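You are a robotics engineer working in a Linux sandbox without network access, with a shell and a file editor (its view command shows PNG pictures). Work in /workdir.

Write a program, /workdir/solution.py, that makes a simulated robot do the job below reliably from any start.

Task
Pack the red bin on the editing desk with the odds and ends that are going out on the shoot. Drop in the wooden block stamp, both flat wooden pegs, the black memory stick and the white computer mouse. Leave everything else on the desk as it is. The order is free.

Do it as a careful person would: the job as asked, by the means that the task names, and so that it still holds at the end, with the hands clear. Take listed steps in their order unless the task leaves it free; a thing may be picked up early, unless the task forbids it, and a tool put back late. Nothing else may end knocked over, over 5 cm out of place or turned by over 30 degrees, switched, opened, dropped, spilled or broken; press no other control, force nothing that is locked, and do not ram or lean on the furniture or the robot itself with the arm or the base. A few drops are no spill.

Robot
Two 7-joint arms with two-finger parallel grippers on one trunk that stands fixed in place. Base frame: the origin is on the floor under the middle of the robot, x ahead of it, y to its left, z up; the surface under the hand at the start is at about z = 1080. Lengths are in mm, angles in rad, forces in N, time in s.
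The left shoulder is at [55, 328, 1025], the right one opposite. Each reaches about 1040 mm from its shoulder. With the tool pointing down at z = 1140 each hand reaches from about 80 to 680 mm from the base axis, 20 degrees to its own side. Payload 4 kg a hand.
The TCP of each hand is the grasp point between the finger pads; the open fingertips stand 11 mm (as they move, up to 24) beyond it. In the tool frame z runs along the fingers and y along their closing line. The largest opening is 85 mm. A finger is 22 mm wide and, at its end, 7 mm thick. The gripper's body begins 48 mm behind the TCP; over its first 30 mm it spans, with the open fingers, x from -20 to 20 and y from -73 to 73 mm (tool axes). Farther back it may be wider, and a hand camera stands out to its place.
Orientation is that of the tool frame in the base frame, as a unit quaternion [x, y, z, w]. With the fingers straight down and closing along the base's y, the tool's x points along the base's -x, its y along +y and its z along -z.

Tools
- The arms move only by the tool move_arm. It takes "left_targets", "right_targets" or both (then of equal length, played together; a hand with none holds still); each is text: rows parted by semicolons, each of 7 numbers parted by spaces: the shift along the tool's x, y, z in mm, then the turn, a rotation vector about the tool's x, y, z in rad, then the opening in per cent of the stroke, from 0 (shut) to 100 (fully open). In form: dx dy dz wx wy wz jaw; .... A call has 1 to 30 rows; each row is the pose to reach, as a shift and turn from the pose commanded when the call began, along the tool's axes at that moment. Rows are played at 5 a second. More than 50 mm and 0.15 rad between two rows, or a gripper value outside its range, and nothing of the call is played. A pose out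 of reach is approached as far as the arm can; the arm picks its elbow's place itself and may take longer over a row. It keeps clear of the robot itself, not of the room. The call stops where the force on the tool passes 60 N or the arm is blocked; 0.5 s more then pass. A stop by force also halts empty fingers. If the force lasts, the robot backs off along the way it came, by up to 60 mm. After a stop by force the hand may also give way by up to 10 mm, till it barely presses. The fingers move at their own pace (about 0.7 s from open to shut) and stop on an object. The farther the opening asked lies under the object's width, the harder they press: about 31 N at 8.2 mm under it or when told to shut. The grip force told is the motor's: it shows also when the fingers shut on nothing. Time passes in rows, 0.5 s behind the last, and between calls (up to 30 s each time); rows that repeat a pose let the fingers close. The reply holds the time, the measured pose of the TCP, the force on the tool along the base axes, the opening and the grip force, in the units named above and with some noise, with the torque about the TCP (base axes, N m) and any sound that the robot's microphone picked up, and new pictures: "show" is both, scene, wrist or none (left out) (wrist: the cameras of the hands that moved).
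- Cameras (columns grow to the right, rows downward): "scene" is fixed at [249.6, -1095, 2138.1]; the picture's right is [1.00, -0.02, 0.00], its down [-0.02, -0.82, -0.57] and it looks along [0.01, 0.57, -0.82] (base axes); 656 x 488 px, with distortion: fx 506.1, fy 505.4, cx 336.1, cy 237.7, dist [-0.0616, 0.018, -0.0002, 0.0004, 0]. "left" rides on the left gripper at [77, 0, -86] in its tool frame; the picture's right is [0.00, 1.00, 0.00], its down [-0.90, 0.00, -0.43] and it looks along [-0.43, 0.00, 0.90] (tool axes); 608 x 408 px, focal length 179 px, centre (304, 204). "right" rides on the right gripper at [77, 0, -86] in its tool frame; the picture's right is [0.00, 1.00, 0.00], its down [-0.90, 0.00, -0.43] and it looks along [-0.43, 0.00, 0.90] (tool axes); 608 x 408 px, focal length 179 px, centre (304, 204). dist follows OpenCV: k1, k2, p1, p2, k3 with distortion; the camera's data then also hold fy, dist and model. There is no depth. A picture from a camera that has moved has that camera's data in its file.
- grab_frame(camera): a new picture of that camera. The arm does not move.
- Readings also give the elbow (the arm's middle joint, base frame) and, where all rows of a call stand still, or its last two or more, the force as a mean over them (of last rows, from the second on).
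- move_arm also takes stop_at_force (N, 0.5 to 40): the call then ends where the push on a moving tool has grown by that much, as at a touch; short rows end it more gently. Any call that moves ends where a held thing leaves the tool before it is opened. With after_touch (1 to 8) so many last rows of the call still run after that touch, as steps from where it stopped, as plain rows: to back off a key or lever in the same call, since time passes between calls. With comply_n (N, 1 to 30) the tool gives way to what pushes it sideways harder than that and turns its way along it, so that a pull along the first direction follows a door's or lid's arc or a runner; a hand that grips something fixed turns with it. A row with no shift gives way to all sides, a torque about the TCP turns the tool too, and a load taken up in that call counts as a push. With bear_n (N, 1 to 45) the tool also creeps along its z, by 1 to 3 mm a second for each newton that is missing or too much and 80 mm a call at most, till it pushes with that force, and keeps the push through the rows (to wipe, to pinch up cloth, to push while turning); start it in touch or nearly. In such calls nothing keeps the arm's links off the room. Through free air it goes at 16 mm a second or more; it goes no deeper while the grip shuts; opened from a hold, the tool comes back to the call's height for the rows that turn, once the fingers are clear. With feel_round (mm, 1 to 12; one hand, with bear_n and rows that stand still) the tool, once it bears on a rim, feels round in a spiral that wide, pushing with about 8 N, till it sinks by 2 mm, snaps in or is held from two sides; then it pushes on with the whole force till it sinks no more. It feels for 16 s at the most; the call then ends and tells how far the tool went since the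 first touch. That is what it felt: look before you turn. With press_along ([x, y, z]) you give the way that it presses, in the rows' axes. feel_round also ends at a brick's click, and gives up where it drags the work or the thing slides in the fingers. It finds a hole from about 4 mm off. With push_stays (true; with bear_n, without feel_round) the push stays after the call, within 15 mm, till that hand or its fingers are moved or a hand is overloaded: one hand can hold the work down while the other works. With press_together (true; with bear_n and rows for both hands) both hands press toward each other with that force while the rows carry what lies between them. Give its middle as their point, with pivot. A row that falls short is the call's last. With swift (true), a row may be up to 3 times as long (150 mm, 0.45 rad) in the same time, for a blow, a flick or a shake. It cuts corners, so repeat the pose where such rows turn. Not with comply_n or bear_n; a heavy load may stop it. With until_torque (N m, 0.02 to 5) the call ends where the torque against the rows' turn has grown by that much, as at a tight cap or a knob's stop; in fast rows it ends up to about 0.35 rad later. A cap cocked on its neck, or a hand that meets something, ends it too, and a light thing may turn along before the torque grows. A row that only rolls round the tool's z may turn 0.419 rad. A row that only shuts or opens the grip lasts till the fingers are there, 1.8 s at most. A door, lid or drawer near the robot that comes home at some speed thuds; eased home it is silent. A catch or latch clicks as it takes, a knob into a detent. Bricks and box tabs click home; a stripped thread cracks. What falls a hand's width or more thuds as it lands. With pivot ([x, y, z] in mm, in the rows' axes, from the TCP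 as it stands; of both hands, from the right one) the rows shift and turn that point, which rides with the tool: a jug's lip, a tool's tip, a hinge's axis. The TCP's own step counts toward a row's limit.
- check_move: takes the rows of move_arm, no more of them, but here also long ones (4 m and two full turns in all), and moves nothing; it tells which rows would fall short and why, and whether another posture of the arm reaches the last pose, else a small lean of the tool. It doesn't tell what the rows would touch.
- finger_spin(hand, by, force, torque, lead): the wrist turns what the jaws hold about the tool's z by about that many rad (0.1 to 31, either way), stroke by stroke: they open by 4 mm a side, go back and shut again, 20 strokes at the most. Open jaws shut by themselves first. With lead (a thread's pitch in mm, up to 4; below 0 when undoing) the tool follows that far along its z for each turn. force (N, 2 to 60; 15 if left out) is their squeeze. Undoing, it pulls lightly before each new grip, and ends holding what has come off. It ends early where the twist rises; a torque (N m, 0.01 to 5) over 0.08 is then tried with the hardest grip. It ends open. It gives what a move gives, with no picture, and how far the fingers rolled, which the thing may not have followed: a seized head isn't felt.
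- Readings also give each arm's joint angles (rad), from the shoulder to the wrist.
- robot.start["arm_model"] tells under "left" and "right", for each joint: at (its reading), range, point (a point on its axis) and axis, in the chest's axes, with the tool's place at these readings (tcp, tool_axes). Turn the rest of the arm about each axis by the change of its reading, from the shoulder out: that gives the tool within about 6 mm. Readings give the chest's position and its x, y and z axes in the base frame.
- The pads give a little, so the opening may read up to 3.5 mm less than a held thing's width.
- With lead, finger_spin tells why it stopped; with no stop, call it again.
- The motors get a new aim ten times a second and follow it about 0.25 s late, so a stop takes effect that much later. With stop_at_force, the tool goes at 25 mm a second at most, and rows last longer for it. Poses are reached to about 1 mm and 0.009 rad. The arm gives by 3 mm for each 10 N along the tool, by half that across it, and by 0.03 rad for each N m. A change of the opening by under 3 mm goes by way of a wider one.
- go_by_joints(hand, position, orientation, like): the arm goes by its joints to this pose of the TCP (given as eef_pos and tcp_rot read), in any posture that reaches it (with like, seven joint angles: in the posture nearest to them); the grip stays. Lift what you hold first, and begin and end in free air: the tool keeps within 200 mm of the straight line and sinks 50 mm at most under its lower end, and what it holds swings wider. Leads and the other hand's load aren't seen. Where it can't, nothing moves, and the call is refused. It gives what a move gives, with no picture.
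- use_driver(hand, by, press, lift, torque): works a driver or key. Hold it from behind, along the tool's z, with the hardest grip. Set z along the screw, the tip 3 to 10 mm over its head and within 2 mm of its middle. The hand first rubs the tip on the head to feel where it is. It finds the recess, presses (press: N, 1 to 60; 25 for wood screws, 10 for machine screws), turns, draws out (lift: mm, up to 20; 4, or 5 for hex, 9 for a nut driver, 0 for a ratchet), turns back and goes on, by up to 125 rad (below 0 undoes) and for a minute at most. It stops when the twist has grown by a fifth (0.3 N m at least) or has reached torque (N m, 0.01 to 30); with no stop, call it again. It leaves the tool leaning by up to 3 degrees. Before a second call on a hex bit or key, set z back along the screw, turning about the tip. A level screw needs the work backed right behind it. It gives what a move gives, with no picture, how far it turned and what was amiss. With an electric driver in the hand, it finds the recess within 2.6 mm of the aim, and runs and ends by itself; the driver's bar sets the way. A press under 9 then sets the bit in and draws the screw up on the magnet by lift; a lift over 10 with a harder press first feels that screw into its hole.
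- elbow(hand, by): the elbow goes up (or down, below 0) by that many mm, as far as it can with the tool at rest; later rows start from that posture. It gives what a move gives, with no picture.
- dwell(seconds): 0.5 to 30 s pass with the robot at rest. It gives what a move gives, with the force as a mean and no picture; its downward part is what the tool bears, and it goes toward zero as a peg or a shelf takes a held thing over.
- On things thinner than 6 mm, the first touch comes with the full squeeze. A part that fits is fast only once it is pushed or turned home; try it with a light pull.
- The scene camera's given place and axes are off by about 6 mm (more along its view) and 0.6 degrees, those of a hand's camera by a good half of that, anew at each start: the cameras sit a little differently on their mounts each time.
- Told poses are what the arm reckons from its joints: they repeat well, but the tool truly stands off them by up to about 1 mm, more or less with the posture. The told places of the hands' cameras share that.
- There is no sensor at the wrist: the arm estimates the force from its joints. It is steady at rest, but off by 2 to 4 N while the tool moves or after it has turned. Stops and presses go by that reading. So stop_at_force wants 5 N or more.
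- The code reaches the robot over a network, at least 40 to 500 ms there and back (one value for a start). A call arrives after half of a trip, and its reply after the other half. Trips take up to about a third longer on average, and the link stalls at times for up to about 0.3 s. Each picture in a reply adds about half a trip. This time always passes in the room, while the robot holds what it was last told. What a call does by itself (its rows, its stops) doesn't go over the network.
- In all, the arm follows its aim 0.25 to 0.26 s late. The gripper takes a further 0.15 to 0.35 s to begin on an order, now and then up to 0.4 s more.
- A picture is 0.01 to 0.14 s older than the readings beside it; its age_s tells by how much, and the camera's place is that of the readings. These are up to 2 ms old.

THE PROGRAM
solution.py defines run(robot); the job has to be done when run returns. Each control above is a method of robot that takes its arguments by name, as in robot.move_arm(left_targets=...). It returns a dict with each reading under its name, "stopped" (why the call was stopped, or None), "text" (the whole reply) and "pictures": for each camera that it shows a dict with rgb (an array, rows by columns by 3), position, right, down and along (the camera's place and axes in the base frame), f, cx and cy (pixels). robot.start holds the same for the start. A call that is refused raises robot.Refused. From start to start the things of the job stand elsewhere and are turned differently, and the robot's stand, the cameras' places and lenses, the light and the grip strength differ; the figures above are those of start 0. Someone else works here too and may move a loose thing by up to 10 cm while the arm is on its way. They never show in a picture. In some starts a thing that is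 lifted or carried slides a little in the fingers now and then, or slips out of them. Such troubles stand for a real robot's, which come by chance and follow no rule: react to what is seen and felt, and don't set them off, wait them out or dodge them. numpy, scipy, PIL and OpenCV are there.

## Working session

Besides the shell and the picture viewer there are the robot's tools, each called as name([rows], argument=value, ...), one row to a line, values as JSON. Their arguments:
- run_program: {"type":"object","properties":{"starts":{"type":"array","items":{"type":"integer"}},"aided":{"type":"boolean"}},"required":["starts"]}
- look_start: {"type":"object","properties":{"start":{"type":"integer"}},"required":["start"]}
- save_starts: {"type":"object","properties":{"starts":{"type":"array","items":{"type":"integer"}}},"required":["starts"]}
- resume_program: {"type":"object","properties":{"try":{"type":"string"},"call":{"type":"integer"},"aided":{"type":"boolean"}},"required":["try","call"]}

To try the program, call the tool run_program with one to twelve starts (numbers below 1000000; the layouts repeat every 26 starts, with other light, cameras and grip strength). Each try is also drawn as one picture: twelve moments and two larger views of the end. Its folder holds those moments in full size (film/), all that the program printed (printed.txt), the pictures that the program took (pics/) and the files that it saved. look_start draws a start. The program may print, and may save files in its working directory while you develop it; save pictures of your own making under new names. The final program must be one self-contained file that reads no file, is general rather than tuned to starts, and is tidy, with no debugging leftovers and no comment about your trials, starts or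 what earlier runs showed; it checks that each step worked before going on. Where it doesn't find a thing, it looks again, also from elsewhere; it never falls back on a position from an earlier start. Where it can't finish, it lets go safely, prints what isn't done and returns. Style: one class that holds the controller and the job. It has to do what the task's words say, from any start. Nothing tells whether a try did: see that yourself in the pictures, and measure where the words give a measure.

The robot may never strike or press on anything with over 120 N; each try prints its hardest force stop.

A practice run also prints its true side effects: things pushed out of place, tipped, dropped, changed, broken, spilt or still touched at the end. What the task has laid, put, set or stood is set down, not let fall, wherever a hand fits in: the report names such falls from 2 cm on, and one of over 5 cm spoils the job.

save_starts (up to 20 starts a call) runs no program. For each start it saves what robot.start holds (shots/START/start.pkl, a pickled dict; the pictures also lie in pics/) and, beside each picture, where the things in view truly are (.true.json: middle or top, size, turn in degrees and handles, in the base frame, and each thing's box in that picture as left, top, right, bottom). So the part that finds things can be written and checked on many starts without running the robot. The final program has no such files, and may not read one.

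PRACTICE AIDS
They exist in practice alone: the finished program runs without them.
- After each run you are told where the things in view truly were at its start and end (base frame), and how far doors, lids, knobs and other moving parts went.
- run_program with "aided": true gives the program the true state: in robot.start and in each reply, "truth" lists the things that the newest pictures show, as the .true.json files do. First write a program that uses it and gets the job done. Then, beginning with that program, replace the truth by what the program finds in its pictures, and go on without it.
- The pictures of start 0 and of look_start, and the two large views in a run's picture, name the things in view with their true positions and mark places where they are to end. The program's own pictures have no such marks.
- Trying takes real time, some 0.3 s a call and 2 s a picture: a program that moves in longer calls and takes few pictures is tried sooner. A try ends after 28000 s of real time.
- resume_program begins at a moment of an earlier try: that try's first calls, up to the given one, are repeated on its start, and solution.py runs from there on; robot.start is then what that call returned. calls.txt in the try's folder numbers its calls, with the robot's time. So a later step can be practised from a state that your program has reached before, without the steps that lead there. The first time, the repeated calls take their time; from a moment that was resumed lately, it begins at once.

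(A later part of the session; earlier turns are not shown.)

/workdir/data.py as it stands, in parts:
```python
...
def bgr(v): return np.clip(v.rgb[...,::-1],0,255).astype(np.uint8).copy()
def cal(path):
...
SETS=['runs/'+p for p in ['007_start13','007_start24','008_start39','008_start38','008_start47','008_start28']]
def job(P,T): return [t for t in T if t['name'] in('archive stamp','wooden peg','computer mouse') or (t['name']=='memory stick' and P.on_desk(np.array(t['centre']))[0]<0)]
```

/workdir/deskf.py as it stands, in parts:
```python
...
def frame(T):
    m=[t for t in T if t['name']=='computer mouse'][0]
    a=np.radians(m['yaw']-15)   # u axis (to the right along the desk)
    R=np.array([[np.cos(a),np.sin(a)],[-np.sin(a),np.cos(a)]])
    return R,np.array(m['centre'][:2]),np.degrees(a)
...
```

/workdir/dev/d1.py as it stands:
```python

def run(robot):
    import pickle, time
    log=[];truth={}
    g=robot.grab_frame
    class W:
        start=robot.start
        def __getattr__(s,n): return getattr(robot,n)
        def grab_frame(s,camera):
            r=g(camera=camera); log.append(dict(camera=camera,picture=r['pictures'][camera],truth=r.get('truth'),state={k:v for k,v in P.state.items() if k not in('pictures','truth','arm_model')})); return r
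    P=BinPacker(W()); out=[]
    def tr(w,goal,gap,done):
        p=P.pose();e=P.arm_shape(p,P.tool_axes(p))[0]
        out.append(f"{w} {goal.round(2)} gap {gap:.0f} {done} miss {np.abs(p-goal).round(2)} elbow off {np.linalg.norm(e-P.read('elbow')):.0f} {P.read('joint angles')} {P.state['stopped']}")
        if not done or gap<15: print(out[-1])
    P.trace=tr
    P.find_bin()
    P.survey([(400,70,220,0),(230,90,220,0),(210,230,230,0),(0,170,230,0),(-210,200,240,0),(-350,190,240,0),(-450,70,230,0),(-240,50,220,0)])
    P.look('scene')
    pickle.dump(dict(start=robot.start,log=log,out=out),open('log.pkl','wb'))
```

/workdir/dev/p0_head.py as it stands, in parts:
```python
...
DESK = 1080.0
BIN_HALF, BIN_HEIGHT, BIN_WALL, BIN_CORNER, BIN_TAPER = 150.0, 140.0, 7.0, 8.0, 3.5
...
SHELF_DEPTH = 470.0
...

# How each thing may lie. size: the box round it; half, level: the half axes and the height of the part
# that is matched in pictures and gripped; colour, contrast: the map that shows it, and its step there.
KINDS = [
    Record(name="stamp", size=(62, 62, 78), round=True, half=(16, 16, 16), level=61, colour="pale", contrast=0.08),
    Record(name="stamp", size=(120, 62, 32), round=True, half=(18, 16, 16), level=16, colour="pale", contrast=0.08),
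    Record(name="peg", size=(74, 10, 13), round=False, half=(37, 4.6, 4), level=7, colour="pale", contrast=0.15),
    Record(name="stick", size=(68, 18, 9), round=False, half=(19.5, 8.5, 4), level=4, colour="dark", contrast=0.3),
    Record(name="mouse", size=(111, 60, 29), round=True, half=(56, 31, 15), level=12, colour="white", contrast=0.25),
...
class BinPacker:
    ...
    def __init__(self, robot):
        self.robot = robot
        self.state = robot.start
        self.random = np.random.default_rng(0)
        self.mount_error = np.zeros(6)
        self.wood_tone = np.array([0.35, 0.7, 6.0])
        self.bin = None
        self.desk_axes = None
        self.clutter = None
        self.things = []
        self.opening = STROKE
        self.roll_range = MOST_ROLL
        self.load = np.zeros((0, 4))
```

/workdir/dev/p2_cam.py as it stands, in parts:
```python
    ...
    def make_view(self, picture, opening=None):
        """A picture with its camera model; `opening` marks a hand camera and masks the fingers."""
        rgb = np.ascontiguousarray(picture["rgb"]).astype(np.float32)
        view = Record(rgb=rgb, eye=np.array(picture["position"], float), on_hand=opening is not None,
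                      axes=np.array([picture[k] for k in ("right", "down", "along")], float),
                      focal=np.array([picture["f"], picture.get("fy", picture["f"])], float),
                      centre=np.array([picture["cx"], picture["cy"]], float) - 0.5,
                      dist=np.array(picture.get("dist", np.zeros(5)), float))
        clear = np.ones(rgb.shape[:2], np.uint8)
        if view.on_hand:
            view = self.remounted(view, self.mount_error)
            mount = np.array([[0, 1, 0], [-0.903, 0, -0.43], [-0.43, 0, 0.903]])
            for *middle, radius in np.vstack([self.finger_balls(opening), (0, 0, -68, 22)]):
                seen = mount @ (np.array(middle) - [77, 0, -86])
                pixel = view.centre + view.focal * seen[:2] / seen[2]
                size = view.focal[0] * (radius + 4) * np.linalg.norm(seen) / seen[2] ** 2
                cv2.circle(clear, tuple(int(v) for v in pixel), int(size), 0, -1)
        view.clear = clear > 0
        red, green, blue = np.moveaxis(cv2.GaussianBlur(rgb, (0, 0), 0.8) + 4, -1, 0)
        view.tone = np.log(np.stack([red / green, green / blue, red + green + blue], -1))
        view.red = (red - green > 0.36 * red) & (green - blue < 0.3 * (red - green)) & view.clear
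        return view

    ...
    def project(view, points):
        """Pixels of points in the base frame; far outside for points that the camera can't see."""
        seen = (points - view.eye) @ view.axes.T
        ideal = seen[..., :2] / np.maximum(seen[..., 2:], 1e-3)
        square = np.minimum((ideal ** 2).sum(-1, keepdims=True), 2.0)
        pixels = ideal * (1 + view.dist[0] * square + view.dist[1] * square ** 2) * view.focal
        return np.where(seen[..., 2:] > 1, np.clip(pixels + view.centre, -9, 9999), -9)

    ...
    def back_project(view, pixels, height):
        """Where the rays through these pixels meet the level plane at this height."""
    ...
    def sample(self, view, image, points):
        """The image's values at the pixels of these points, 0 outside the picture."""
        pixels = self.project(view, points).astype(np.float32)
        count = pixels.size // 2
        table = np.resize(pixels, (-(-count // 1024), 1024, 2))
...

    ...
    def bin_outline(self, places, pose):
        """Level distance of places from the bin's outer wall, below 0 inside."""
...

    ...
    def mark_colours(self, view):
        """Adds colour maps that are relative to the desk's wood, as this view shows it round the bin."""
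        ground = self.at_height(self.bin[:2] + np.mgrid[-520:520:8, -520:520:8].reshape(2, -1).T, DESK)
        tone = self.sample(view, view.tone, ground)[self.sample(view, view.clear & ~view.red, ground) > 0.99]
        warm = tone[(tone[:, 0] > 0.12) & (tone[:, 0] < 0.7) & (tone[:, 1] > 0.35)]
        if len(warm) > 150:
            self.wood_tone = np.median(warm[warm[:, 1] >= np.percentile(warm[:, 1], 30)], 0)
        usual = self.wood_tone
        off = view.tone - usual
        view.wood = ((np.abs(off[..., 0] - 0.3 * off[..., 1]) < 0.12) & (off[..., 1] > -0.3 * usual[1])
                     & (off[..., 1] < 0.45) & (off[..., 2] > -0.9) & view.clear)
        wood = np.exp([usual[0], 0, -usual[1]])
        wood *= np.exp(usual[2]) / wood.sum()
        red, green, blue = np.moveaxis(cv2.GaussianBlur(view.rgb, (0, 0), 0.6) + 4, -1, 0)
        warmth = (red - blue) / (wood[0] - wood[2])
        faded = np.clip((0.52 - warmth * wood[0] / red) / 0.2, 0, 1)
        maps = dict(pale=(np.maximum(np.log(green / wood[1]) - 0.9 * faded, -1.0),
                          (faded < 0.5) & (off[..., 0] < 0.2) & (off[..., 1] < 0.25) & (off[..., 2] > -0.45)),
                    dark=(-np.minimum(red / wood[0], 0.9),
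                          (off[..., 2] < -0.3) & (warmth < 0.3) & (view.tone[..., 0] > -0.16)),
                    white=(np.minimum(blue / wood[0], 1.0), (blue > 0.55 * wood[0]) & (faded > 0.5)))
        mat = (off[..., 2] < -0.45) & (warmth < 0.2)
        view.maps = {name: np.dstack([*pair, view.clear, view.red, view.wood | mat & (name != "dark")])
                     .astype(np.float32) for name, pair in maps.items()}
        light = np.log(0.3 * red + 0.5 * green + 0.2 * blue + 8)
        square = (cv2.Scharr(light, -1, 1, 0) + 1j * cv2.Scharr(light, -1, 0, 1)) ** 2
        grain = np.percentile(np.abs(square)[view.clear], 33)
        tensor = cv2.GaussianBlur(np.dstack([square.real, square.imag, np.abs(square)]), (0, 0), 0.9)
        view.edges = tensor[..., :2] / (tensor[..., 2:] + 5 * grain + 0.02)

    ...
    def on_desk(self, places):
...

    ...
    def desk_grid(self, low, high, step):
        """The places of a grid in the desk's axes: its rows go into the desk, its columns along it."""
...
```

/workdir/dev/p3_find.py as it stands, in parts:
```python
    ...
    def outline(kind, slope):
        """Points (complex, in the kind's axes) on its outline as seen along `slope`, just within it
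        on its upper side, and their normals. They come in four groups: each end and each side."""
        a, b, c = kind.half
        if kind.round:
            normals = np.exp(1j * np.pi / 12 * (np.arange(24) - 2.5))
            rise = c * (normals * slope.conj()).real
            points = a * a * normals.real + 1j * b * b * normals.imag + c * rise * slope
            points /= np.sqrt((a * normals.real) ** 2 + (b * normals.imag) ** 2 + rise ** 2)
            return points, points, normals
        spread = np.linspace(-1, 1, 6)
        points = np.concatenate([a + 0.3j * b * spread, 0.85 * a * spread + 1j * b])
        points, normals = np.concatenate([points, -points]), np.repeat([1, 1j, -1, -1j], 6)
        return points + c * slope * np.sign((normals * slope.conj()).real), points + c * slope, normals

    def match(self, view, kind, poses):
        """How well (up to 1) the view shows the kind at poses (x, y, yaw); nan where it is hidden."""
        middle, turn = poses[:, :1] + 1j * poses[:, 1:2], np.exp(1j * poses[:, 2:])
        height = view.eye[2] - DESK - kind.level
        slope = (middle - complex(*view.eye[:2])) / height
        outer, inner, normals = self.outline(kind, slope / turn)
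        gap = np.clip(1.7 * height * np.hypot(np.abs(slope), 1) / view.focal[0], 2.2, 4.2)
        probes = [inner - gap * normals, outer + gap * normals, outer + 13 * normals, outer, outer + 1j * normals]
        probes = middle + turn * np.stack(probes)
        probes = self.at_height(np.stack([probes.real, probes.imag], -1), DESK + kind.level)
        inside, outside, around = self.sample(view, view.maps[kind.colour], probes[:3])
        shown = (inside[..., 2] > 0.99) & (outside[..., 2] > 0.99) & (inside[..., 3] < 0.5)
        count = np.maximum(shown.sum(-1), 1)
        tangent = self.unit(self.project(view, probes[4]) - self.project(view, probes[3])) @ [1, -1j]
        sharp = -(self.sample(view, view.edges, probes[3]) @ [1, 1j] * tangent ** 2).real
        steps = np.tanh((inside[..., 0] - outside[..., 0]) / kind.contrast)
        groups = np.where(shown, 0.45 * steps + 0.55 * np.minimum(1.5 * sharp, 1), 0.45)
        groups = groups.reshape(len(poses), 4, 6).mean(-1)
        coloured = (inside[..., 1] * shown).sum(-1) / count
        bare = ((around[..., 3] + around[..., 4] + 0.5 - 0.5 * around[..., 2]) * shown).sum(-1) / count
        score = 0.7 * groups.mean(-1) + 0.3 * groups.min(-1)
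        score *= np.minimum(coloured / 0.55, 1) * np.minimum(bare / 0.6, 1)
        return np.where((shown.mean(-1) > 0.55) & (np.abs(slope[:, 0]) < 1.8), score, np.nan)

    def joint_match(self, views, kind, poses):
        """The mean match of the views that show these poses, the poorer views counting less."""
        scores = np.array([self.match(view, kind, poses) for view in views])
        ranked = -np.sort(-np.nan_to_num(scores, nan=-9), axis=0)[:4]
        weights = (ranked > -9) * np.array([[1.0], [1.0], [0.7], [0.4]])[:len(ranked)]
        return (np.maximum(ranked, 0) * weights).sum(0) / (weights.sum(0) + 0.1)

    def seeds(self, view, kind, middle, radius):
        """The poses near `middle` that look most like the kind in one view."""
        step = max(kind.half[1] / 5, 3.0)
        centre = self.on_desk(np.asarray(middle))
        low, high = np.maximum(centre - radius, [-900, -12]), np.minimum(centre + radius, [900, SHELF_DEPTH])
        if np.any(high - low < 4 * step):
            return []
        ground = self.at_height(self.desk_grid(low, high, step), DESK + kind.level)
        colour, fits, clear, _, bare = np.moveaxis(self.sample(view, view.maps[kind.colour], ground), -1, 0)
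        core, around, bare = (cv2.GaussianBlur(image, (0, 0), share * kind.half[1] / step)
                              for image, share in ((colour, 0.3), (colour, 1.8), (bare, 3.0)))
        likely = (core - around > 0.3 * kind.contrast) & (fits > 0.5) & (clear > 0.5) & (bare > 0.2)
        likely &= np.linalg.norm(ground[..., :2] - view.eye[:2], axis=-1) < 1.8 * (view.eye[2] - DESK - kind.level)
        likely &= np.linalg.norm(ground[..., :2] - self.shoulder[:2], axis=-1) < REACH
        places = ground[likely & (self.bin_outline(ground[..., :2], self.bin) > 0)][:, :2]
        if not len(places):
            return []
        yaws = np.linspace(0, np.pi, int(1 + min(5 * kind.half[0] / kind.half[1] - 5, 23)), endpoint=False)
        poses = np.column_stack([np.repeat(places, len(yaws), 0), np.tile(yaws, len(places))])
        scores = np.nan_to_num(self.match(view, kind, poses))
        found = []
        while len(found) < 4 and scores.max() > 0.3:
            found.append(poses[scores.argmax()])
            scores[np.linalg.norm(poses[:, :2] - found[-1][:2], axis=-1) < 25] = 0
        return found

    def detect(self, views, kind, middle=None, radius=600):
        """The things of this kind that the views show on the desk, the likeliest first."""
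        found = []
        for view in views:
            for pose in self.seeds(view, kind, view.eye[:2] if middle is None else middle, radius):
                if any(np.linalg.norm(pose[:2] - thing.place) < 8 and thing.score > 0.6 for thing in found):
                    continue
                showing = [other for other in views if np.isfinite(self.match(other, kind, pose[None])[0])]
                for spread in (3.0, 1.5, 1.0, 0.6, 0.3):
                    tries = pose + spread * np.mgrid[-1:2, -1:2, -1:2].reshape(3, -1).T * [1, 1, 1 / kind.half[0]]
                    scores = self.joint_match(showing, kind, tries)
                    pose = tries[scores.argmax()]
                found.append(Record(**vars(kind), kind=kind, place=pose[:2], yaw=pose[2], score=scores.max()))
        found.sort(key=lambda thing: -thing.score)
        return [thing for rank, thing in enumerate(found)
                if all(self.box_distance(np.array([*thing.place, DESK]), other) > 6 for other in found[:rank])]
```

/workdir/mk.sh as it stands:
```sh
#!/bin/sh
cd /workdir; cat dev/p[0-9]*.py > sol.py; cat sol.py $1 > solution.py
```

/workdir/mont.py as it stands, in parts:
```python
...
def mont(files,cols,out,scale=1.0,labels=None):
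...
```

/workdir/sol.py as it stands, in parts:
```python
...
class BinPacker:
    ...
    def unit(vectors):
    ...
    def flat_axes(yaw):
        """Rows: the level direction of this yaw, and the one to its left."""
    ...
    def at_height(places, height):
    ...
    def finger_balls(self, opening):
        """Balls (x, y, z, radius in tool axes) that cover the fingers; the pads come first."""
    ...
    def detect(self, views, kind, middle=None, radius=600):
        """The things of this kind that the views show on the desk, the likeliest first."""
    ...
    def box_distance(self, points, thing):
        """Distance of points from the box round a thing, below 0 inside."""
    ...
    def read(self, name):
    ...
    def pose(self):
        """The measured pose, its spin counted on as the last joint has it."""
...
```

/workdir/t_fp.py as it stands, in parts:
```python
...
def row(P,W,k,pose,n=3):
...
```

```bash
cd /workdir && python3 - <<'E'
s=open('dev/p2_cam.py').read()
s=s.replace('''        view.maps = {name: np.dstack([*pair, view.clear, view.red, view.wood | mat & (name != "dark")])
''','''        pixels = np.indices(red.shape).T.swapaxes(0, 1)[::4, ::4, None]
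        rays = self.back_project(view, pixels, DESK + np.linspace(0, BIN_HEIGHT, 8))
        box = cv2.resize(self.bin_outline(rays, self.bin).min(-1), red.shape[::-1]) < 0
        view.box = view.red | box & (faded > 0.5)
        view.maps = {name: np.dstack([*pair, view.clear, view.box, view.wood | mat & (name != "dark")])
''')
s=s.replace("np.indices(red.shape).T.swapaxes(0, 1)[::4, ::4, None]","np.dstack(np.meshgrid(*(np.arange(1.5, size, 4) for size in red.shape[::-1])))[:, :, None]")
open('dev/p2_cam.py','w').write(s)
s=open('dev/p3_find.py').read()
s=s.replace("return points, points, normals","return points, 0.65 * points, normals")
s=s.replace('''        scores = np.nan_to_num(self.match(view, kind, poses))
''','''        if len(yaws) > 1:
            spine = np.linspace(-0.8, 0.8, 7) * kind.half[0] * np.exp(1j * poses[:, 2:])
            spine = self.on_desk(poses[:, None, :2] + np.stack([spine.real, spine.imag], -1))
            along = ndimage.map_coordinates(core - around, ((spine - low) / step).T[::-1], order=1)
            poses = poses[np.argsort(-np.sort(along, axis=0)[1:4].sum(0))[:1500]]
        scores = np.nan_to_num(self.match(view, kind, poses))
''')
open('dev/p3_find.py','w').write(s)
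E
./mk.sh dev/d1.py; python3 t_det.py
```

```text
007_start13 | stamp 2.1s 0.64(1.8,56) 0.46X[-658.  467.] | stamp 2.5s 0.49X[566. 146.] 0.46X[-185.   34.] | peg 1.1s 0.86(1.4,-3) 0.54X[-162.    2.] 0.53(1.6,4) | stick 0.6s 0.91(5.9,1) 0.35X[603. 221.] | mouse 0.7s 0.95(0.8,-3) 0.35X[-640.  142.]
007_start24 | stamp 1.8s 0.84(1.3,56) 0.38X[-812.  185.] | stamp 2.3s 0.49X[-562.  419.] 0.48X[-251.  263.] | peg 1.2s 0.95(0.7,0) 0.93(0.5,0) 0.49X[-326.    3.] | stick 0.6s 0.93(7.2,-1) 0.37X[-583.  309.] | mouse 0.6s 0.88(2.8,-4) 0.34X[-641.  162.]
008_start39 | stamp 1.8s 0.60(1.4,53) 0.50X[-845.  188.] | stamp 2.0s 0.52X[-383.  148.] 0.51X[613. 144.] | peg 0.9s 0.84(1.0,-0) 0.57(3.2,2) 0.53X[-131.    8.] | stick 0.5s 0.92(9.4,4) 0.40X[649. 114.] | mouse 0.6s 0.97(2.3,-0) 0.42X[-590.  157.]
008_start38 | stamp 1.4s 0.80(2.5,-77) 0.48X[619. 363.] | stamp 1.8s 0.50X[157. -12.] 0.48X[560. 143.] | peg 1.0s 0.88(1.0,-1) 0.81(1.0,-1) 0.42X[89.  9.] | stick 0.5s 0.90(8.2,-3) 0.33X[600. 218.] | mouse 0.5s 0.96(1.4,5) 0.35X[-587.   79.]
008_start47 | stamp 1.7s 0.62(1.2,77) 0.56X[527. 369.] | stamp 2.0s 0.61X[571. 386.] 0.52X[449. 149.] | peg 1.1s 0.91(0.9,-2) 0.49(1.7,-2) 0.46X[-378.  244.] | stick 0.5s 0.88(9.2,-1) 0.39X[484. 118.] | mouse 0.6s 0.83(2.4,5) 0.44X[-754.  146.]
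008_start28 | stamp 1.7s 0.61(1.8,83) 0.33X[516. 131.] | stamp 1.9s 0.59X[559. 144.] 0.42X[-549.  434.] | peg 0.9s 0.92(1.7,0) 0.90(2.4,1) 0.51X[163.  -0.] | stick 0.4s 0.92(7.8,-5) 0.30X[300. 281.] | mouse 0.6s 0.95(1.7,-0) 0.40X[-643.  154.]
```

```bash
cd /workdir && cat > t_fp2.py <<'E'
from t_fp import *
ims=[]
for p,nm,ki,ix in (('007_start13','peg',2,1),('008_start39','peg',2,0),('008_start47','peg',2,1),('007_start13','stamp',0,0),('008_start39','stamp',0,0),('008_start28','stamp',0,0)):
    P,W,S,T=cal('runs/'+p);W=W[:9];k=KINDS[ki]
    t=[x for x in job(P,T) if nm in x['name']][ix];F=P.detect(W,k,t['centre'][:2],30)
    ims+=row(P,W,k,np.array([*F[0].place,F[0].yaw]),5)
mont(ims,5,'v/a.png')
E
python3 t_fp2.py
```

```text
(no output)
```

View /workdir/v/a.png

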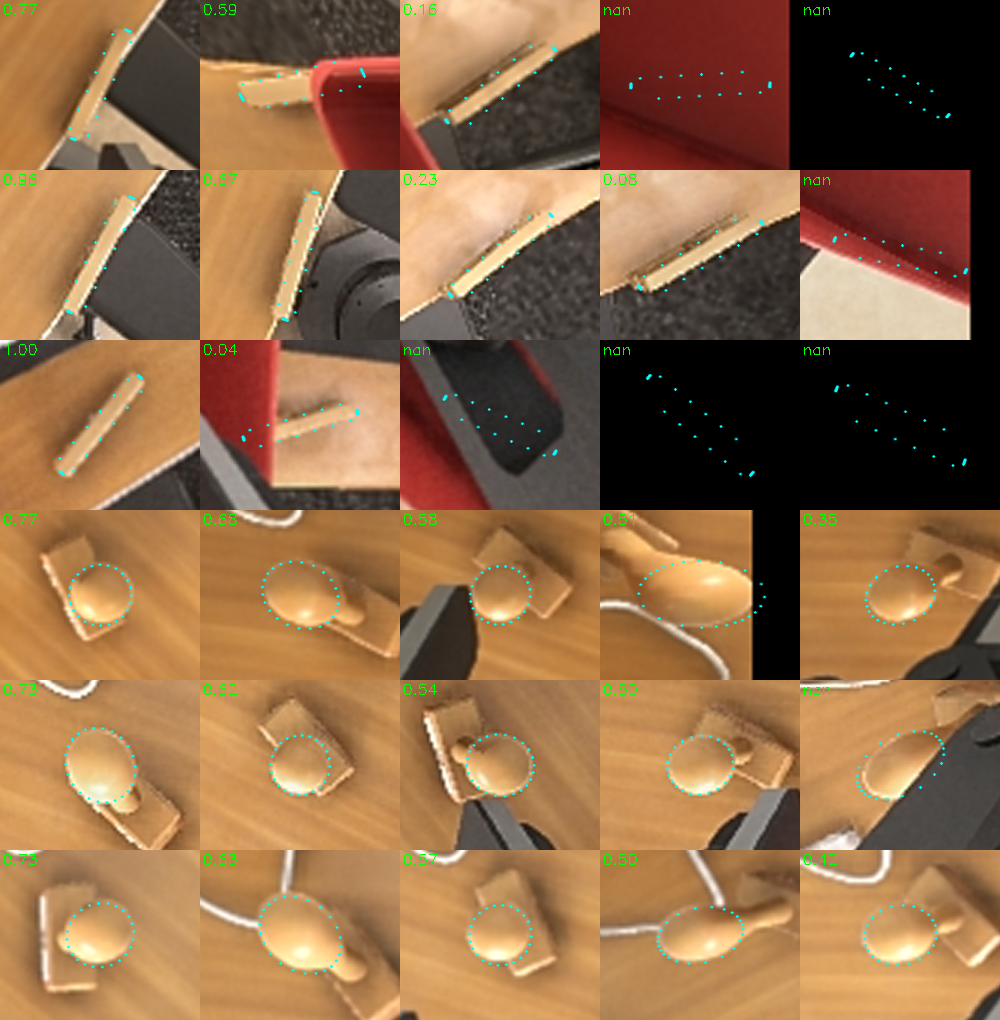

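```bash
cd /workdir && python3 - <<'E'
s=open('dev/p0_head.py').read()
a=s.index('# How each thing');b=s.index('WANTED')
s=s[:a]+'''# The ways a thing may lie. size: the box round it. half, level: the half axes and the height of the part
# that is matched in pictures and gripped. colour, step: the map that shows that part, and its contrast there.
# block: a second part, `away` from the first. width: what the fingers close on.
STAMP = dict(name="stamp", round=True, colour="pale", step=0.08, width=31)
BLOCK = dict(round=False, colour="pale", step=0.08)
KINDS = [
    Record(**STAMP, size=(64, 34, 78), half=(16, 16, 16), level=61,
           block=Record(**BLOCK, half=(31, 16, 7), level=10, away=0)),
    Record(**STAMP, size=(124, 62, 32), half=(18, 16, 16), level=16,
           block=Record(**BLOCK, half=(8, 31, 16), level=16, away=52)),
    Record(name="peg", round=False, colour="pale", step=0.15, width=10,
           size=(74, 10, 13), half=(37, 4.6, 4), level=7, block=None),
    Record(name="stick", round=False, colour="dark", step=0.3, width=18,
           size=(68, 18, 9), half=(19.5, 8.5, 4), level=4, block=None),
    Record(name="mouse", round=True, colour="white", step=0.25, width=60,
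           size=(112, 62, 29), half=(56, 31, 15), level=12, block=None),
]
'''+s[b:]
open('dev/p0_head.py','w').write(s)
s=open('dev/p3_find.py').read()
s=s.replace('kind.contrast','kind.step')
a=s.index('    def joint_match');b=s.index('    def seeds')
s=s[:a]+'''    def joint_match(self, views, kind, poses):
        """The mean match of the views that show these poses; slanting views count less."""
        scores = np.array([self.match(view, kind, poses) for view in views])
        rays = self.unit(np.array([view.eye for view in views]) - [*poses[0, :2], DESK + kind.level])
        weights = np.isfinite(scores) * rays[:, 2:] ** 5
        scores = np.nan_to_num(scores).clip(0)
        weights *= 0.3 + scores
        return (scores * weights).sum(0) / (weights.sum(0) + 0.04)

'''+s[b:]
s=s.replace('''                found.append(Record(**vars(kind), kind=kind, place=pose[:2], yaw=pose[2], score=scores.max()))
''','''                thing = Record(**vars(kind), kind=kind, place=pose[:2], yaw=pose[2], score=scores.max())
                if kind.block:
                    yaws = np.radians(np.arange(0, 360, 5))
                    blocks = np.column_stack([pose[:2] + kind.block.away * self.flat_axes(yaws)[0].T, yaws])
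                    scores = self.joint_match(showing, kind.block, blocks)
                    thing.yaw, thing.score = yaws[scores.argmax()], 0.65 * thing.score + 0.55 * scores.max()
                found.append(thing)
''')
open('dev/p3_find.py','w').write(s)
E
./mk.sh dev/d1.py; python3 t_det.py
```

```text
007_start13 | stamp 2.2s 0.73(1.8,3) 0.47X[-193.   33.] | stamp 2.5s 0.48X[-399.  128.] 0.46X[569. 145.] | peg 1.0s 0.91(1.4,-3) 0.66(4.4,5) 0.56X[-162.    2.] | stick 0.6s 0.87(5.9,1) 0.34X[602. 115.] | mouse 0.6s 0.91(1.6,-2) 0.36X[-640.  141.]
007_start24 | stamp 1.9s 0.91(1.4,1) 0.40X[530. 134.] | stamp 2.3s 0.48X[555. 143.] 0.43(9.0,61) | peg 1.0s 0.96(0.5,0) 0.96(0.7,0) 0.50X[-326.    3.] | stick 0.5s 0.95(7.2,-0) 0.32X[594. 218.] | mouse 0.6s 0.90(3.1,-3) 0.37X[-641.  162.]
008_start39 | stamp 2.0s 0.72(1.4,3) 0.40X[590. 130.] | stamp 2.3s 0.46X[618. 142.] 0.41X[-383.  148.] | peg 1.0s 0.88(1.0,-0) 0.75(3.3,2) 0.55X[-131.    8.] | stick 0.5s 0.87(7.4,0) 0.37X[649. 115.] | mouse 0.7s 0.98(2.3,-0) 0.39X[-591.  157.]
008_start38 | stamp 1.8s 0.76(6.9,-4) 0.48X[138.   7.] | stamp 2.3s 0.48X[563. 143.] 0.47X[-329.  314.] | peg 1.2s 0.92(1.5,-1) 0.88(1.2,-0) 0.43X[89.  9.] | stick 0.6s 0.90(7.5,3) 0.30X[288. 124.] | mouse 0.5s 0.97(1.4,5) 0.34X[-646.  142.]
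008_start47 | stamp 2.7s 0.78(0.9,1) 0.48X[459. 171.] | stamp 2.9s 0.42X[460. 146.] 0.38(5.2,-24) | peg 1.2s 0.94(0.7,-2) 0.88(1.2,-2) 0.42X[-378.  244.] | stick 0.6s 0.86(9.0,0) 0.38X[290. -10.] | mouse 0.7s 0.89(2.4,5) 0.37X[-754.  146.]
008_start28 | stamp 2.1s 0.68(0.4,-1) 0.38X[537. 128.] | stamp 2.5s 0.46X[560. 142.] 0.36(9.3,19) | peg 1.0s 0.96(2.4,1) 0.95(1.7,0) 0.52X[163.  -0.] | stick 0.6s 0.92(7.2,1) 0.35X[296. 108.] | mouse 0.7s 0.88(1.8,1) 0.36X[-635.  162.]
```

```bash
cd /workdir && cat > t_mask.py <<'E'
from data import *
from mont import mont
ims=[]
for p,i in ((0,6),(1,5),(2,7),(3,6),(4,3),(5,4)):
    P,W,S,T=cal(SETS[p]);v=W[i];im=bgr(v);im[v.wood]=im[v.wood]*.5+np.array([0,127,0]);im[v.box]=(200,0,200);ims.append(im)
mont(ims,2,'v/a.png')
E
python3 t_mask.py
```

```text
(no output)
```

View /workdir/v/a.png

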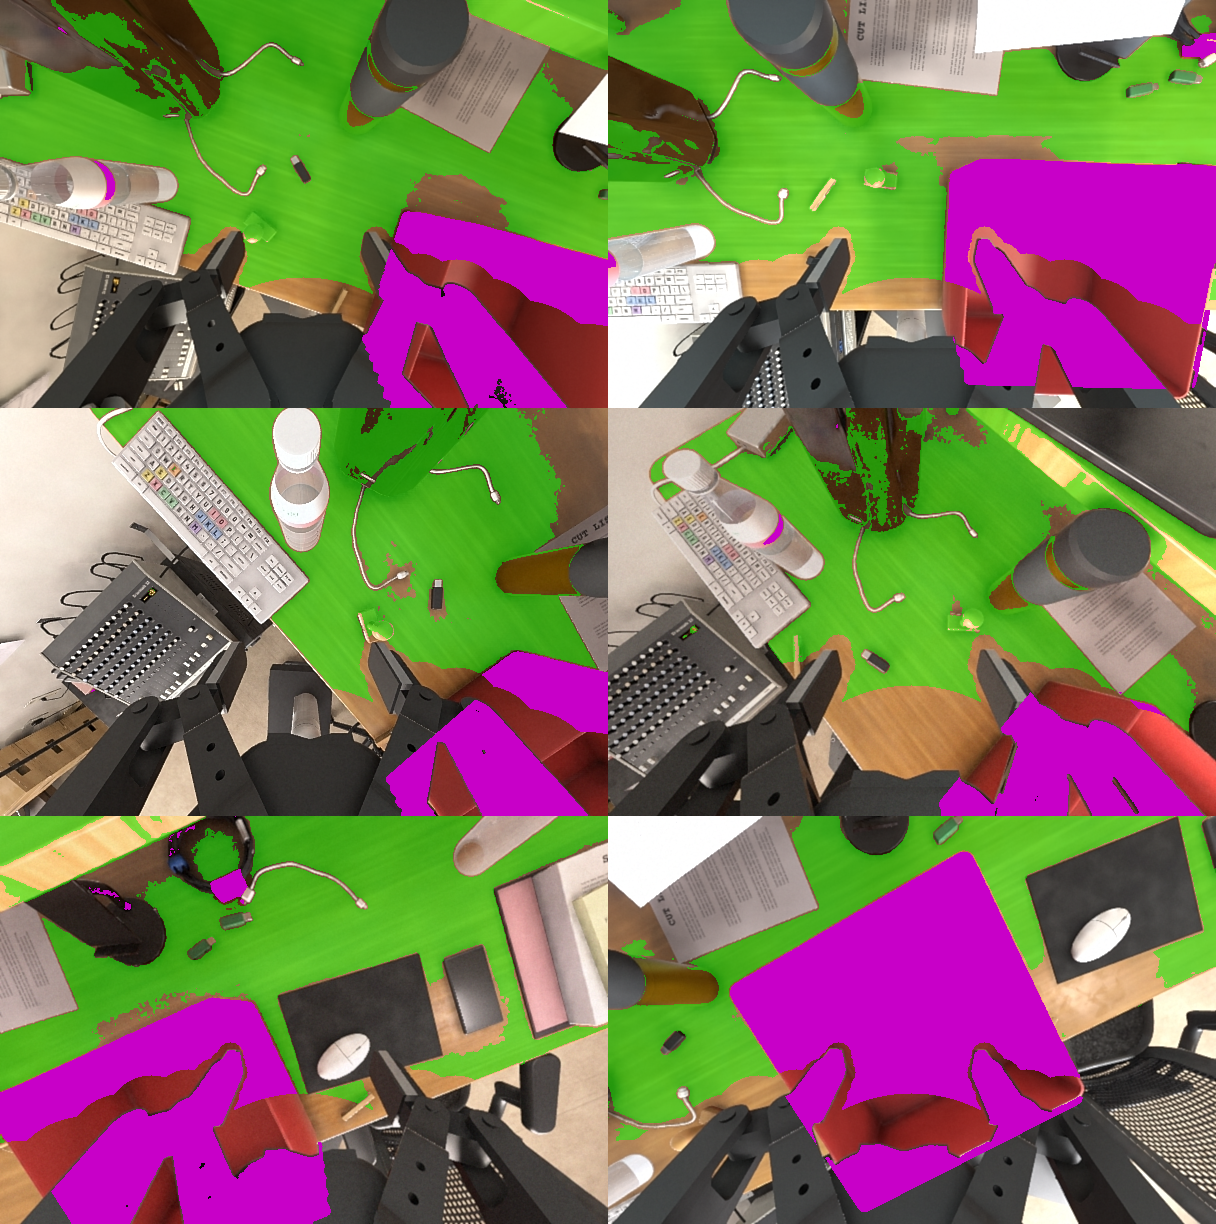

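```bash
cd /workdir && python3 - <<'E'
s=open('dev/p2_cam.py').read()
s=s.replace("np.vstack([self.finger_balls(opening), (0, 0, -68, 22)]):","self.finger_balls(opening):")
s=s.replace("""int(size), 0, -1)
""","""int(size), 0, -1)
            clear[int(view.centre[1] + 0.84 * view.focal[1]):] = 0
""")
s=s.replace('''        view.maps = {name''','''        view.bare = view.wood & (off[..., 2] > -0.5)
        view.foreign = ((off[..., 2] < -0.65) | (faded > 0.5)) & view.clear & ~view.box
        view.maps = {name''')
open('dev/p2_cam.py','w').write(s)
s=open('dev/p3_find.py').read()
s+='''    def map_clutter(self, views):
        """Maps the room that other things take up: what hides bare desk, and is seen through in no view."""
        ground = self.desk_grid(MAP_LOW, MAP_HIGH, MAP_STEP)
        levels = DESK + np.arange(0, 300, MAP_STEP)
        cells = self.at_height(np.broadcast_to(ground, levels.shape + ground.shape), levels[:, None, None])
        bare = sum(self.sample(view, view.bare, cells[0]) > 0.99 for view in views) > 0
        through, foreign, hiding = np.zeros((3,) + cells.shape[:3])
        for view in views:
            seen = self.sample(view, np.dstack([view.bare, view.foreign]), cells) > 0.99
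            behind = self.back_project(view, self.project(view, cells), DESK)
            behind = ndimage.map_coordinates(ndimage.binary_erosion(bare), (
                (self.on_desk(behind) - MAP_LOW) / MAP_STEP).T[::-1], order=0).T
            through += seen[..., 0]
            foreign += seen[..., 1]
            hiding += seen[..., 1] & behind
        self.dbg = through, foreign, hiding, bare

'''
open('dev/p3_find.py','w').write(s)
s=open('dev/p0_head.py').read()
s=s.replace('UP = np','MAP_LOW, MAP_HIGH, MAP_STEP = np.array([-900, -20]), np.array([800, 560]), 10\nUP = np')
open('dev/p0_head.py','w').write(s)
E
./mk.sh dev/d1.py; cat > t_hull.py <<'E'
from data import *
from mont import mont
import time
ims=[]
def show(P,T,occ):
    h=(occ*(np.arange(len(occ))[:,None,None]*10+5)).max(0)
    im=cv2.applyColorMap((h*.85).astype(np.uint8),cv2.COLORMAP_TURBO);im[h==0]=255
    z=3.5;im=cv2.resize(im,None,fx=z,fy=z,interpolation=0)
    f=lambda p:tuple(((P.on_desk(np.array(p))-MAP_LOW+5)/10*z).astype(int))
    R,o,a=frame(T)
    for c,r in(((-675,271),38),((-997,28),32),((-950,230),50),((-248,361),45)): cv2.circle(im,f(np.array(c)@R+o),int(r*z/10),(0,0,0),1)
    for t in job(P,T): cv2.circle(im,f(t['centre']),3,(255,0,255),-1)
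    cv2.polylines(im,[np.array([f(P.bin[:2]+np.array(c)*150@P.flat_axes(P.bin[2])) for c in((1,1),(1,-1),(-1,-1),(-1,1))])],True,(0,0,255),1)
    return im[::-1].copy()
if __name__=='__main__':
  for p in SETS:
    P,W,S,T=cal(p);t=time.time();P.map_clutter(W[:9]);print(time.time()-t)
    th,fo,hi,bare=P.dbg
    ims+=[show(P,T,(th==0)&(fo>=2)),show(P,T,(th==0)&(fo>=2)&(hi>=1))]
  mont(ims,2,'v/a.png')
E
python3 t_hull.py
```

```text
0.8001227378845215
0.7941367626190186
0.7503345012664795
0.7246174812316895
0.7462399005889893
0.7338604927062988
```

View /workdir/v/a.png

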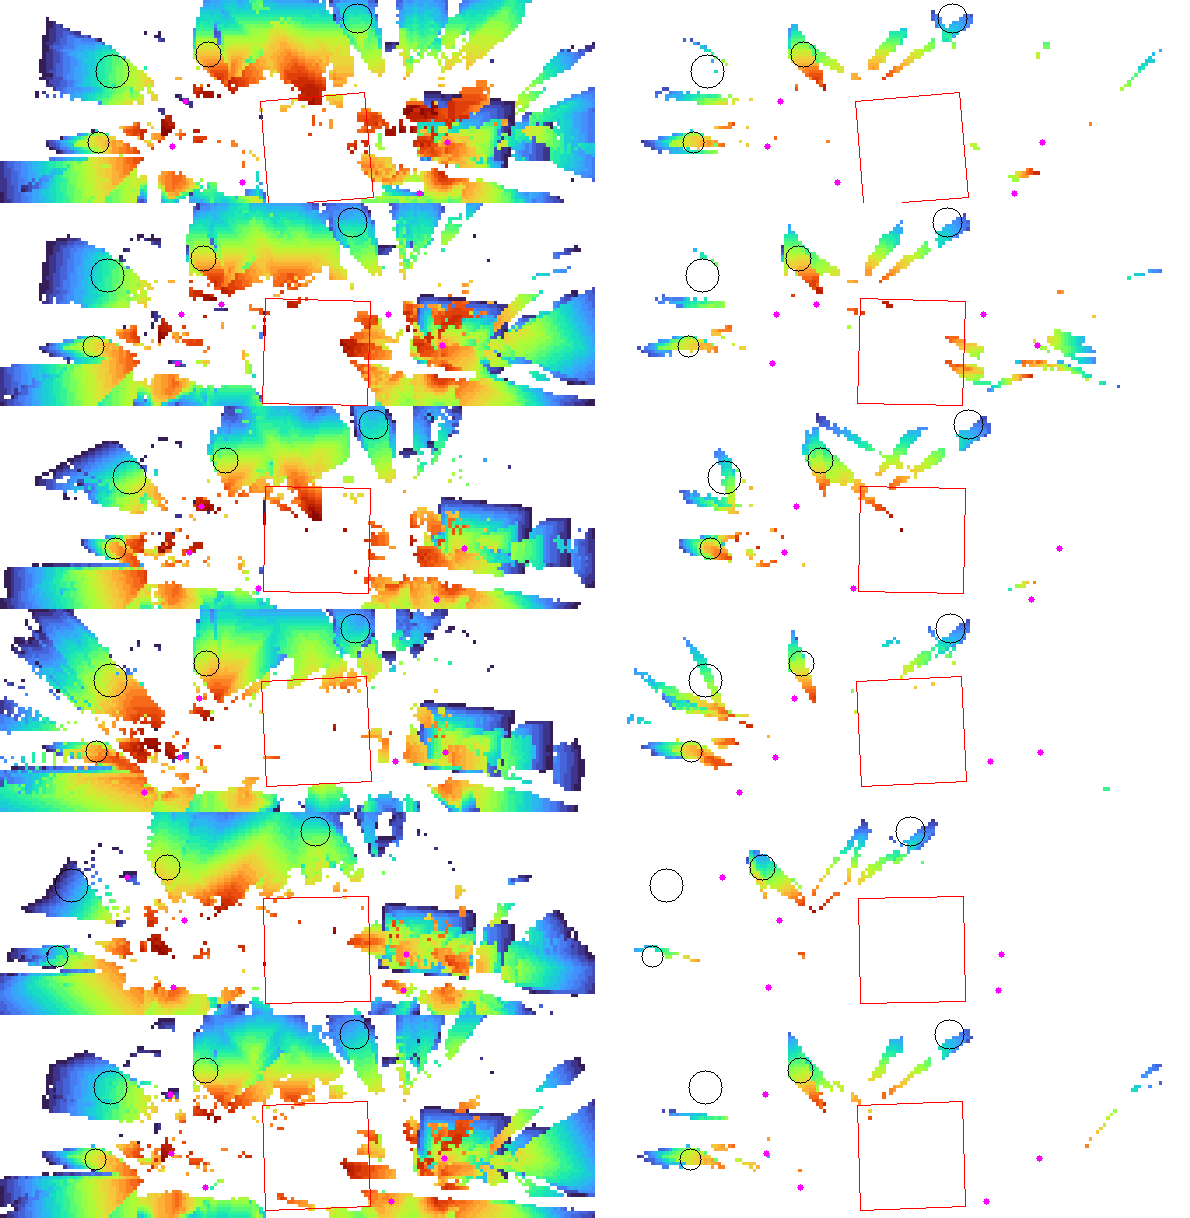

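```bash
cd /workdir && python3 - <<'E'
s=open('dev/p3_find.py').read()
a=s.index('    def map_clutter')
s=s[:a]+'''    def map_clutter(self, views):
        """Maps what else stands on the desk: where no view shows bare wood, as high as none sees through."""
        ground = self.desk_grid(MAP_LOW, MAP_HIGH, MAP_STEP)
        levels = np.arange(0, 400, MAP_STEP)[:, None, None]
        cells = self.at_height(np.broadcast_to(ground, levels.shape[:1] + ground.shape), DESK + levels)
        for view in views:
            self.through += self.sample(view, ndimage.binary_erosion(view.bare), cells) > 0.5
            self.foreign += self.sample(view, ndimage.binary_dilation(view.foreign), cells[0]) > 0.5
        depth = self.on_desk(ground)[..., 1]
        standing = (self.through[0] == 0) & (self.foreign > 0) & (depth > 15)
        standing &= self.bin_outline(ground, self.bin) > 15
        open_air = ndimage.minimum_filter1d(self.through > 0, 3, axis=0, origin=-1) | (levels > 220)
        heights = standing * MAP_STEP * open_air.argmax(0)
        patches = ndimage.label(ndimage.binary_opening(standing, iterations=2))[0]
        for thing in self.things:
            apart = self.box_distance(cells[0], thing)
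            self.flat |= apart < 14
            if thing.name == "mouse" and patches[apart < 0].min() > 0:
                self.flat |= ndimage.binary_dilation(patches == patches[apart < 0].max(), iterations=3) & (apart < 260)
        heights = np.where(depth > SHELF_DEPTH, 260, heights * ~self.flat)
        self.clutter = MAP_STEP * (ndimage.distance_transform_edt(levels >= heights) - 0.5)

    def clutter_distance(self, points):
        along, deep = np.moveaxis(self.on_desk(points) - MAP_LOW, -1, 0)
        index = np.stack([points[..., 2] - DESK, deep, along]) / MAP_STEP
        return ndimage.map_coordinates(self.clutter, index, order=1, mode="nearest")

'''
open('dev/p3_find.py','w').write(s)
s=open('dev/p0_head.py').read()
s=s.replace('''        self.clutter = None
''','''        self.clutter = None
        self.through, self.foreign, self.flat = 0, 0, False
''')
open('dev/p0_head.py','w').write(s)
E
./mk.sh dev/d1.py; python3 - <<'E'
import sys;sys.path.insert(0,'/workdir')
from t_hull import *
for p in SETS:
    P,W,S,T=cal(p);P.things=[f for k in KINDS for f in P.detect(W[:9],k)[:2] if f.score>.6]
    t=time.time();P.map_clutter(W[:9]);print(time.time()-t,len(P.things))
    ims+=[show(P,T,P.clutter<0)]
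mont(ims,2,'v/a.png')
E
```

```text
0.3191218376159668 5
0.3192577362060547 5
0.31209301948547363 5
0.300076961517334 5
0.3206501007080078 5
0.31946396827697754 5
```

View /workdir/v/a.png

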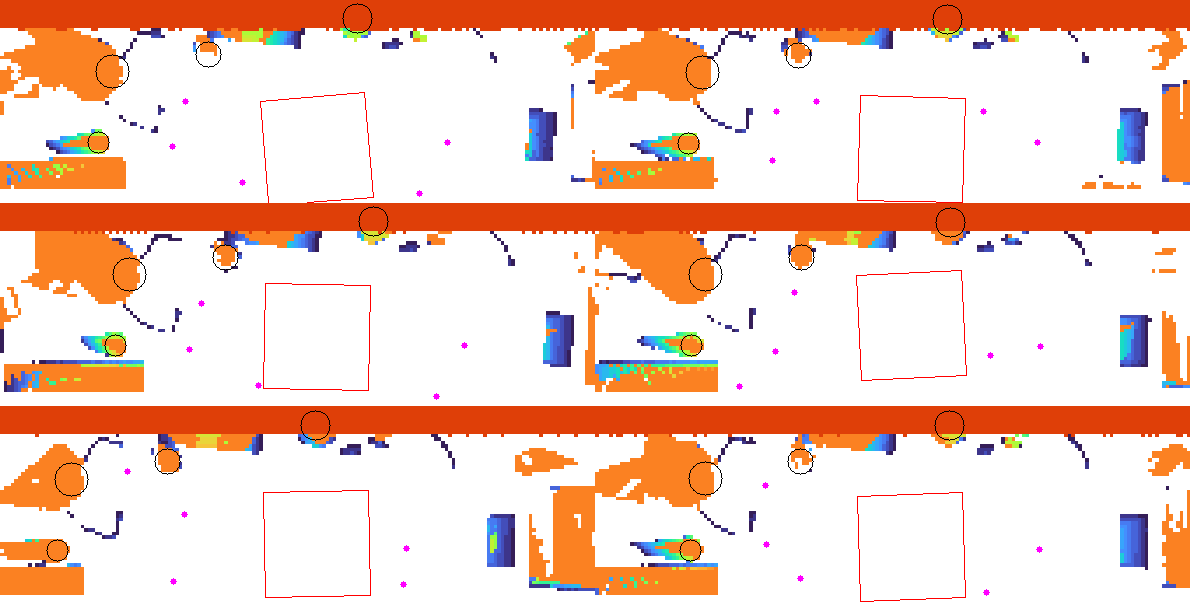

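```bash
cd /workdir && cat > t_mug.py <<'E'
from data import *
from mont import mont
ims=[]
for p in SETS:
    P,W,S,T=cal(p);R,o,a=frame(T);c=np.array([*(np.array([-675,271])@R+o),DESK+20])
    for v in W[5:8]:
        px=P.project(v,c);z=2;M=np.array([[z,0,100-z*px[0]],[0,z,100-z*px[1]]])
        im=bgr(v);m=im.copy();m[v.bare]=m[v.bare]*.5+np.array([0,127,0]);m[v.foreign]=m[v.foreign]*.5+np.array([127,0,0])
        ims+=[cv2.warpAffine(x,M,(200,170)) for x in(im,m)]
    v=W[6];d=P.unit(v.eye[:2]-c[:2])
    print(p,P.wood_tone,[ (P.sample(v,v.tone,np.array([[*(c[:2]+r*d),DESK+h]]))[0]-P.wood_tone).round(2).tolist() for r,h in((36,25),(36,8),(42,0),(55,0))])
mont(ims,6,'v/a.png')
E
python3 t_mug.py
```

```text
runs/007_start13 [0.43 0.62 5.51] [[-0.029999999329447746, 0.4000000059604645, -0.029999999329447746], [-0.03999999910593033, 0.2800000011920929, -0.05000000074505806], [-0.019999999552965164, 0.09000000357627869, 0.019999999552965164], [-0.029999999329447746, 0.03999999910593033, 0.2800000011920929]]
runs/007_start24 [0.34 0.49 6.07] [[0.009999999776482582, 0.3700000047683716, -0.4099999964237213], [0.0, 0.25999999046325684, -0.44999998807907104], [0.009999999776482582, 0.10000000149011612, -0.3799999952316284], [-0.029999999329447746, 0.07999999821186066, -0.10999999940395355]]
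runs/008_start39 [0.38 0.52 5.78] [[0.029999999329447746, 0.7400000095367432, -0.3700000047683716], [0.029999999329447746, 0.6100000143051147, -0.4699999988079071], [-0.009999999776482582, 0.07000000029802322, -0.2800000011920929], [-0.029999999329447746, 0.05999999865889549, 0.05999999865889549]]
runs/008_start38 [0.5  0.59 5.77] [[-0.07000000029802322, 0.5799999833106995, -0.4000000059604645], [-0.07999999821186066, 0.38999998569488525, -0.4399999976158142], [-0.09000000357627869, 0.05000000074505806, -0.3499999940395355], [-0.09000000357627869, 0.03999999910593033, -0.1599999964237213]]
runs/008_start47 [0.37 0.56 5.77] [[-0.009999999776482582, 0.46000000834465027, -0.25999999046325684], [-0.009999999776482582, 0.27000001072883606, -0.3100000023841858], [0.019999999552965164, -0.019999999552965164, -0.12999999523162842], [-0.0, -0.0, 0.10999999940395355]]
runs/008_start28 [0.34 0.52 5.64] [[0.029999999329447746, 0.4300000071525574, -0.019999999552965164], [0.009999999776482582, 0.23999999463558197, -0.10000000149011612], [-0.0, 0.03999999910593033, 0.05999999865889549], [-0.009999999776482582, 0.009999999776482582, 0.30000001192092896]]
```

View /workdir/v/a.png

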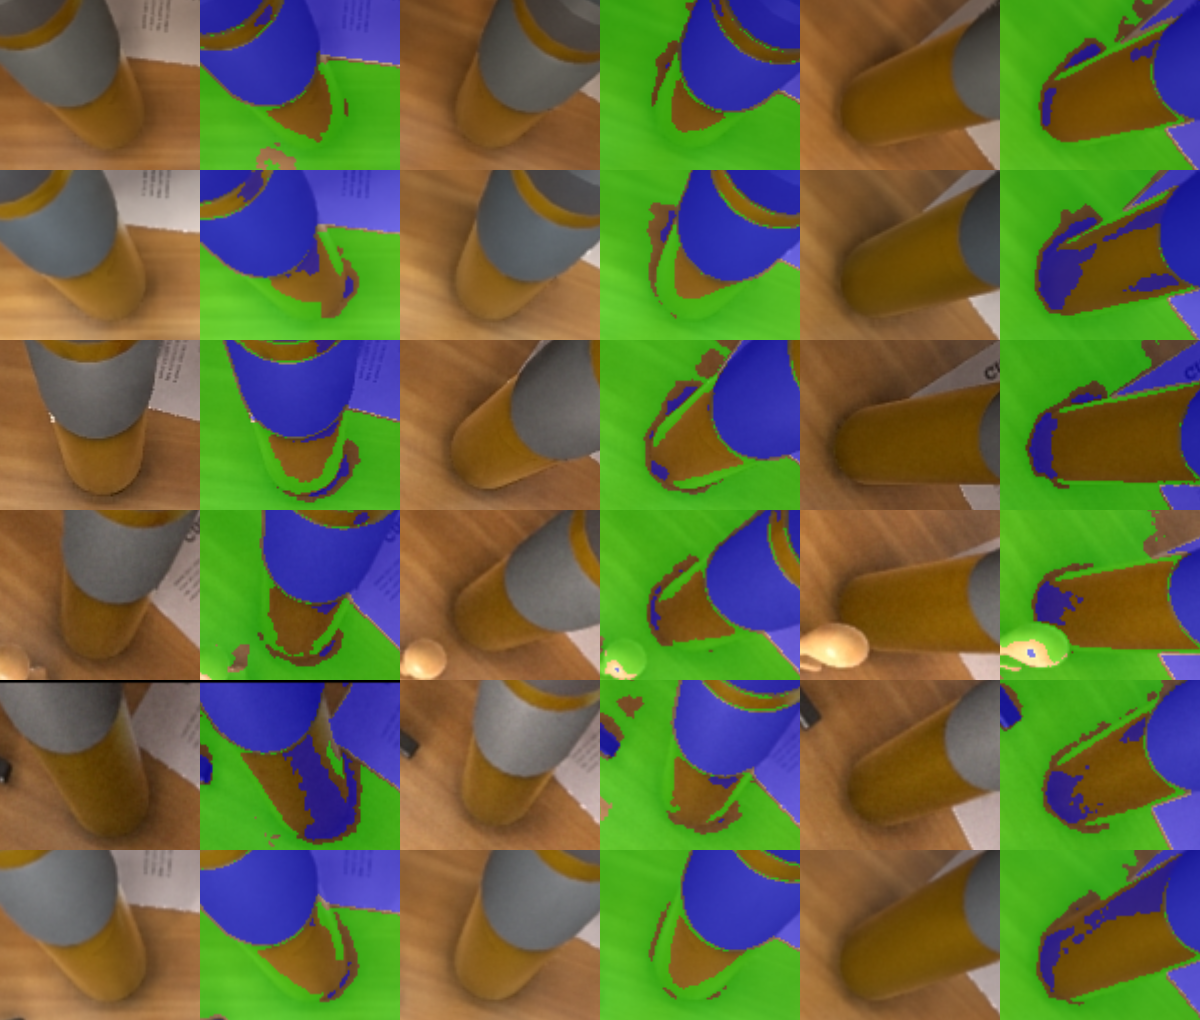

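```bash
cd /workdir && python3 - <<'E'
s=open('dev/p2_cam.py').read()
s=s.replace("view.bare = view.wood & (off[..., 2] > -0.5)","view.bare = view.wood & (off[..., 2] > -0.5) & (off[..., 1] < 0.2)")
s=s.replace("((off[..., 2] < -0.65) | (faded > 0.5))","((off[..., 2] < -0.65) | (faded > 0.5) | (off[..., 1] > 0.3))")
open('dev/p2_cam.py','w').write(s)
s=open('dev/p3_find.py').read()
s=s.replace('''        heights = np.where(depth > SHELF_DEPTH, 260, heights * ~self.flat)
        self.clutter = MAP_STEP * (ndimage.distance_transform_edt(levels >= heights) - 0.5)
''','''        heights = heights * ~self.flat
        solid = (levels < heights) | (levels < ndimage.grey_dilation(heights, 5)) & (levels > 50) & (self.through == 0)
        solid |= (depth > SHELF_DEPTH) & (levels < 260)
        self.clutter = MAP_STEP * (ndimage.distance_transform_edt(~solid) - 0.5)
''')
open('dev/p3_find.py','w').write(s)
E
./mk.sh dev/d1.py; python3 - <<'E'
import sys;sys.path.insert(0,'/workdir')
from t_hull import *
for p in SETS:
    P,W,S,T=cal(p);P.things=[f for k in KINDS for f in P.detect(W[:9],k)[:2] if f.score>.6]
    t=time.time();P.map_clutter(W[:9]);print(time.time()-t,len(P.things))
    ims+=[show(P,T,P.clutter<0)]
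mont(ims,2,'v/a.png')
E
```

```text
0.2698667049407959 5
0.26708054542541504 5
0.27819252014160156 5
0.2808248996734619 5
0.28943753242492676 5
0.28345203399658203 5
```

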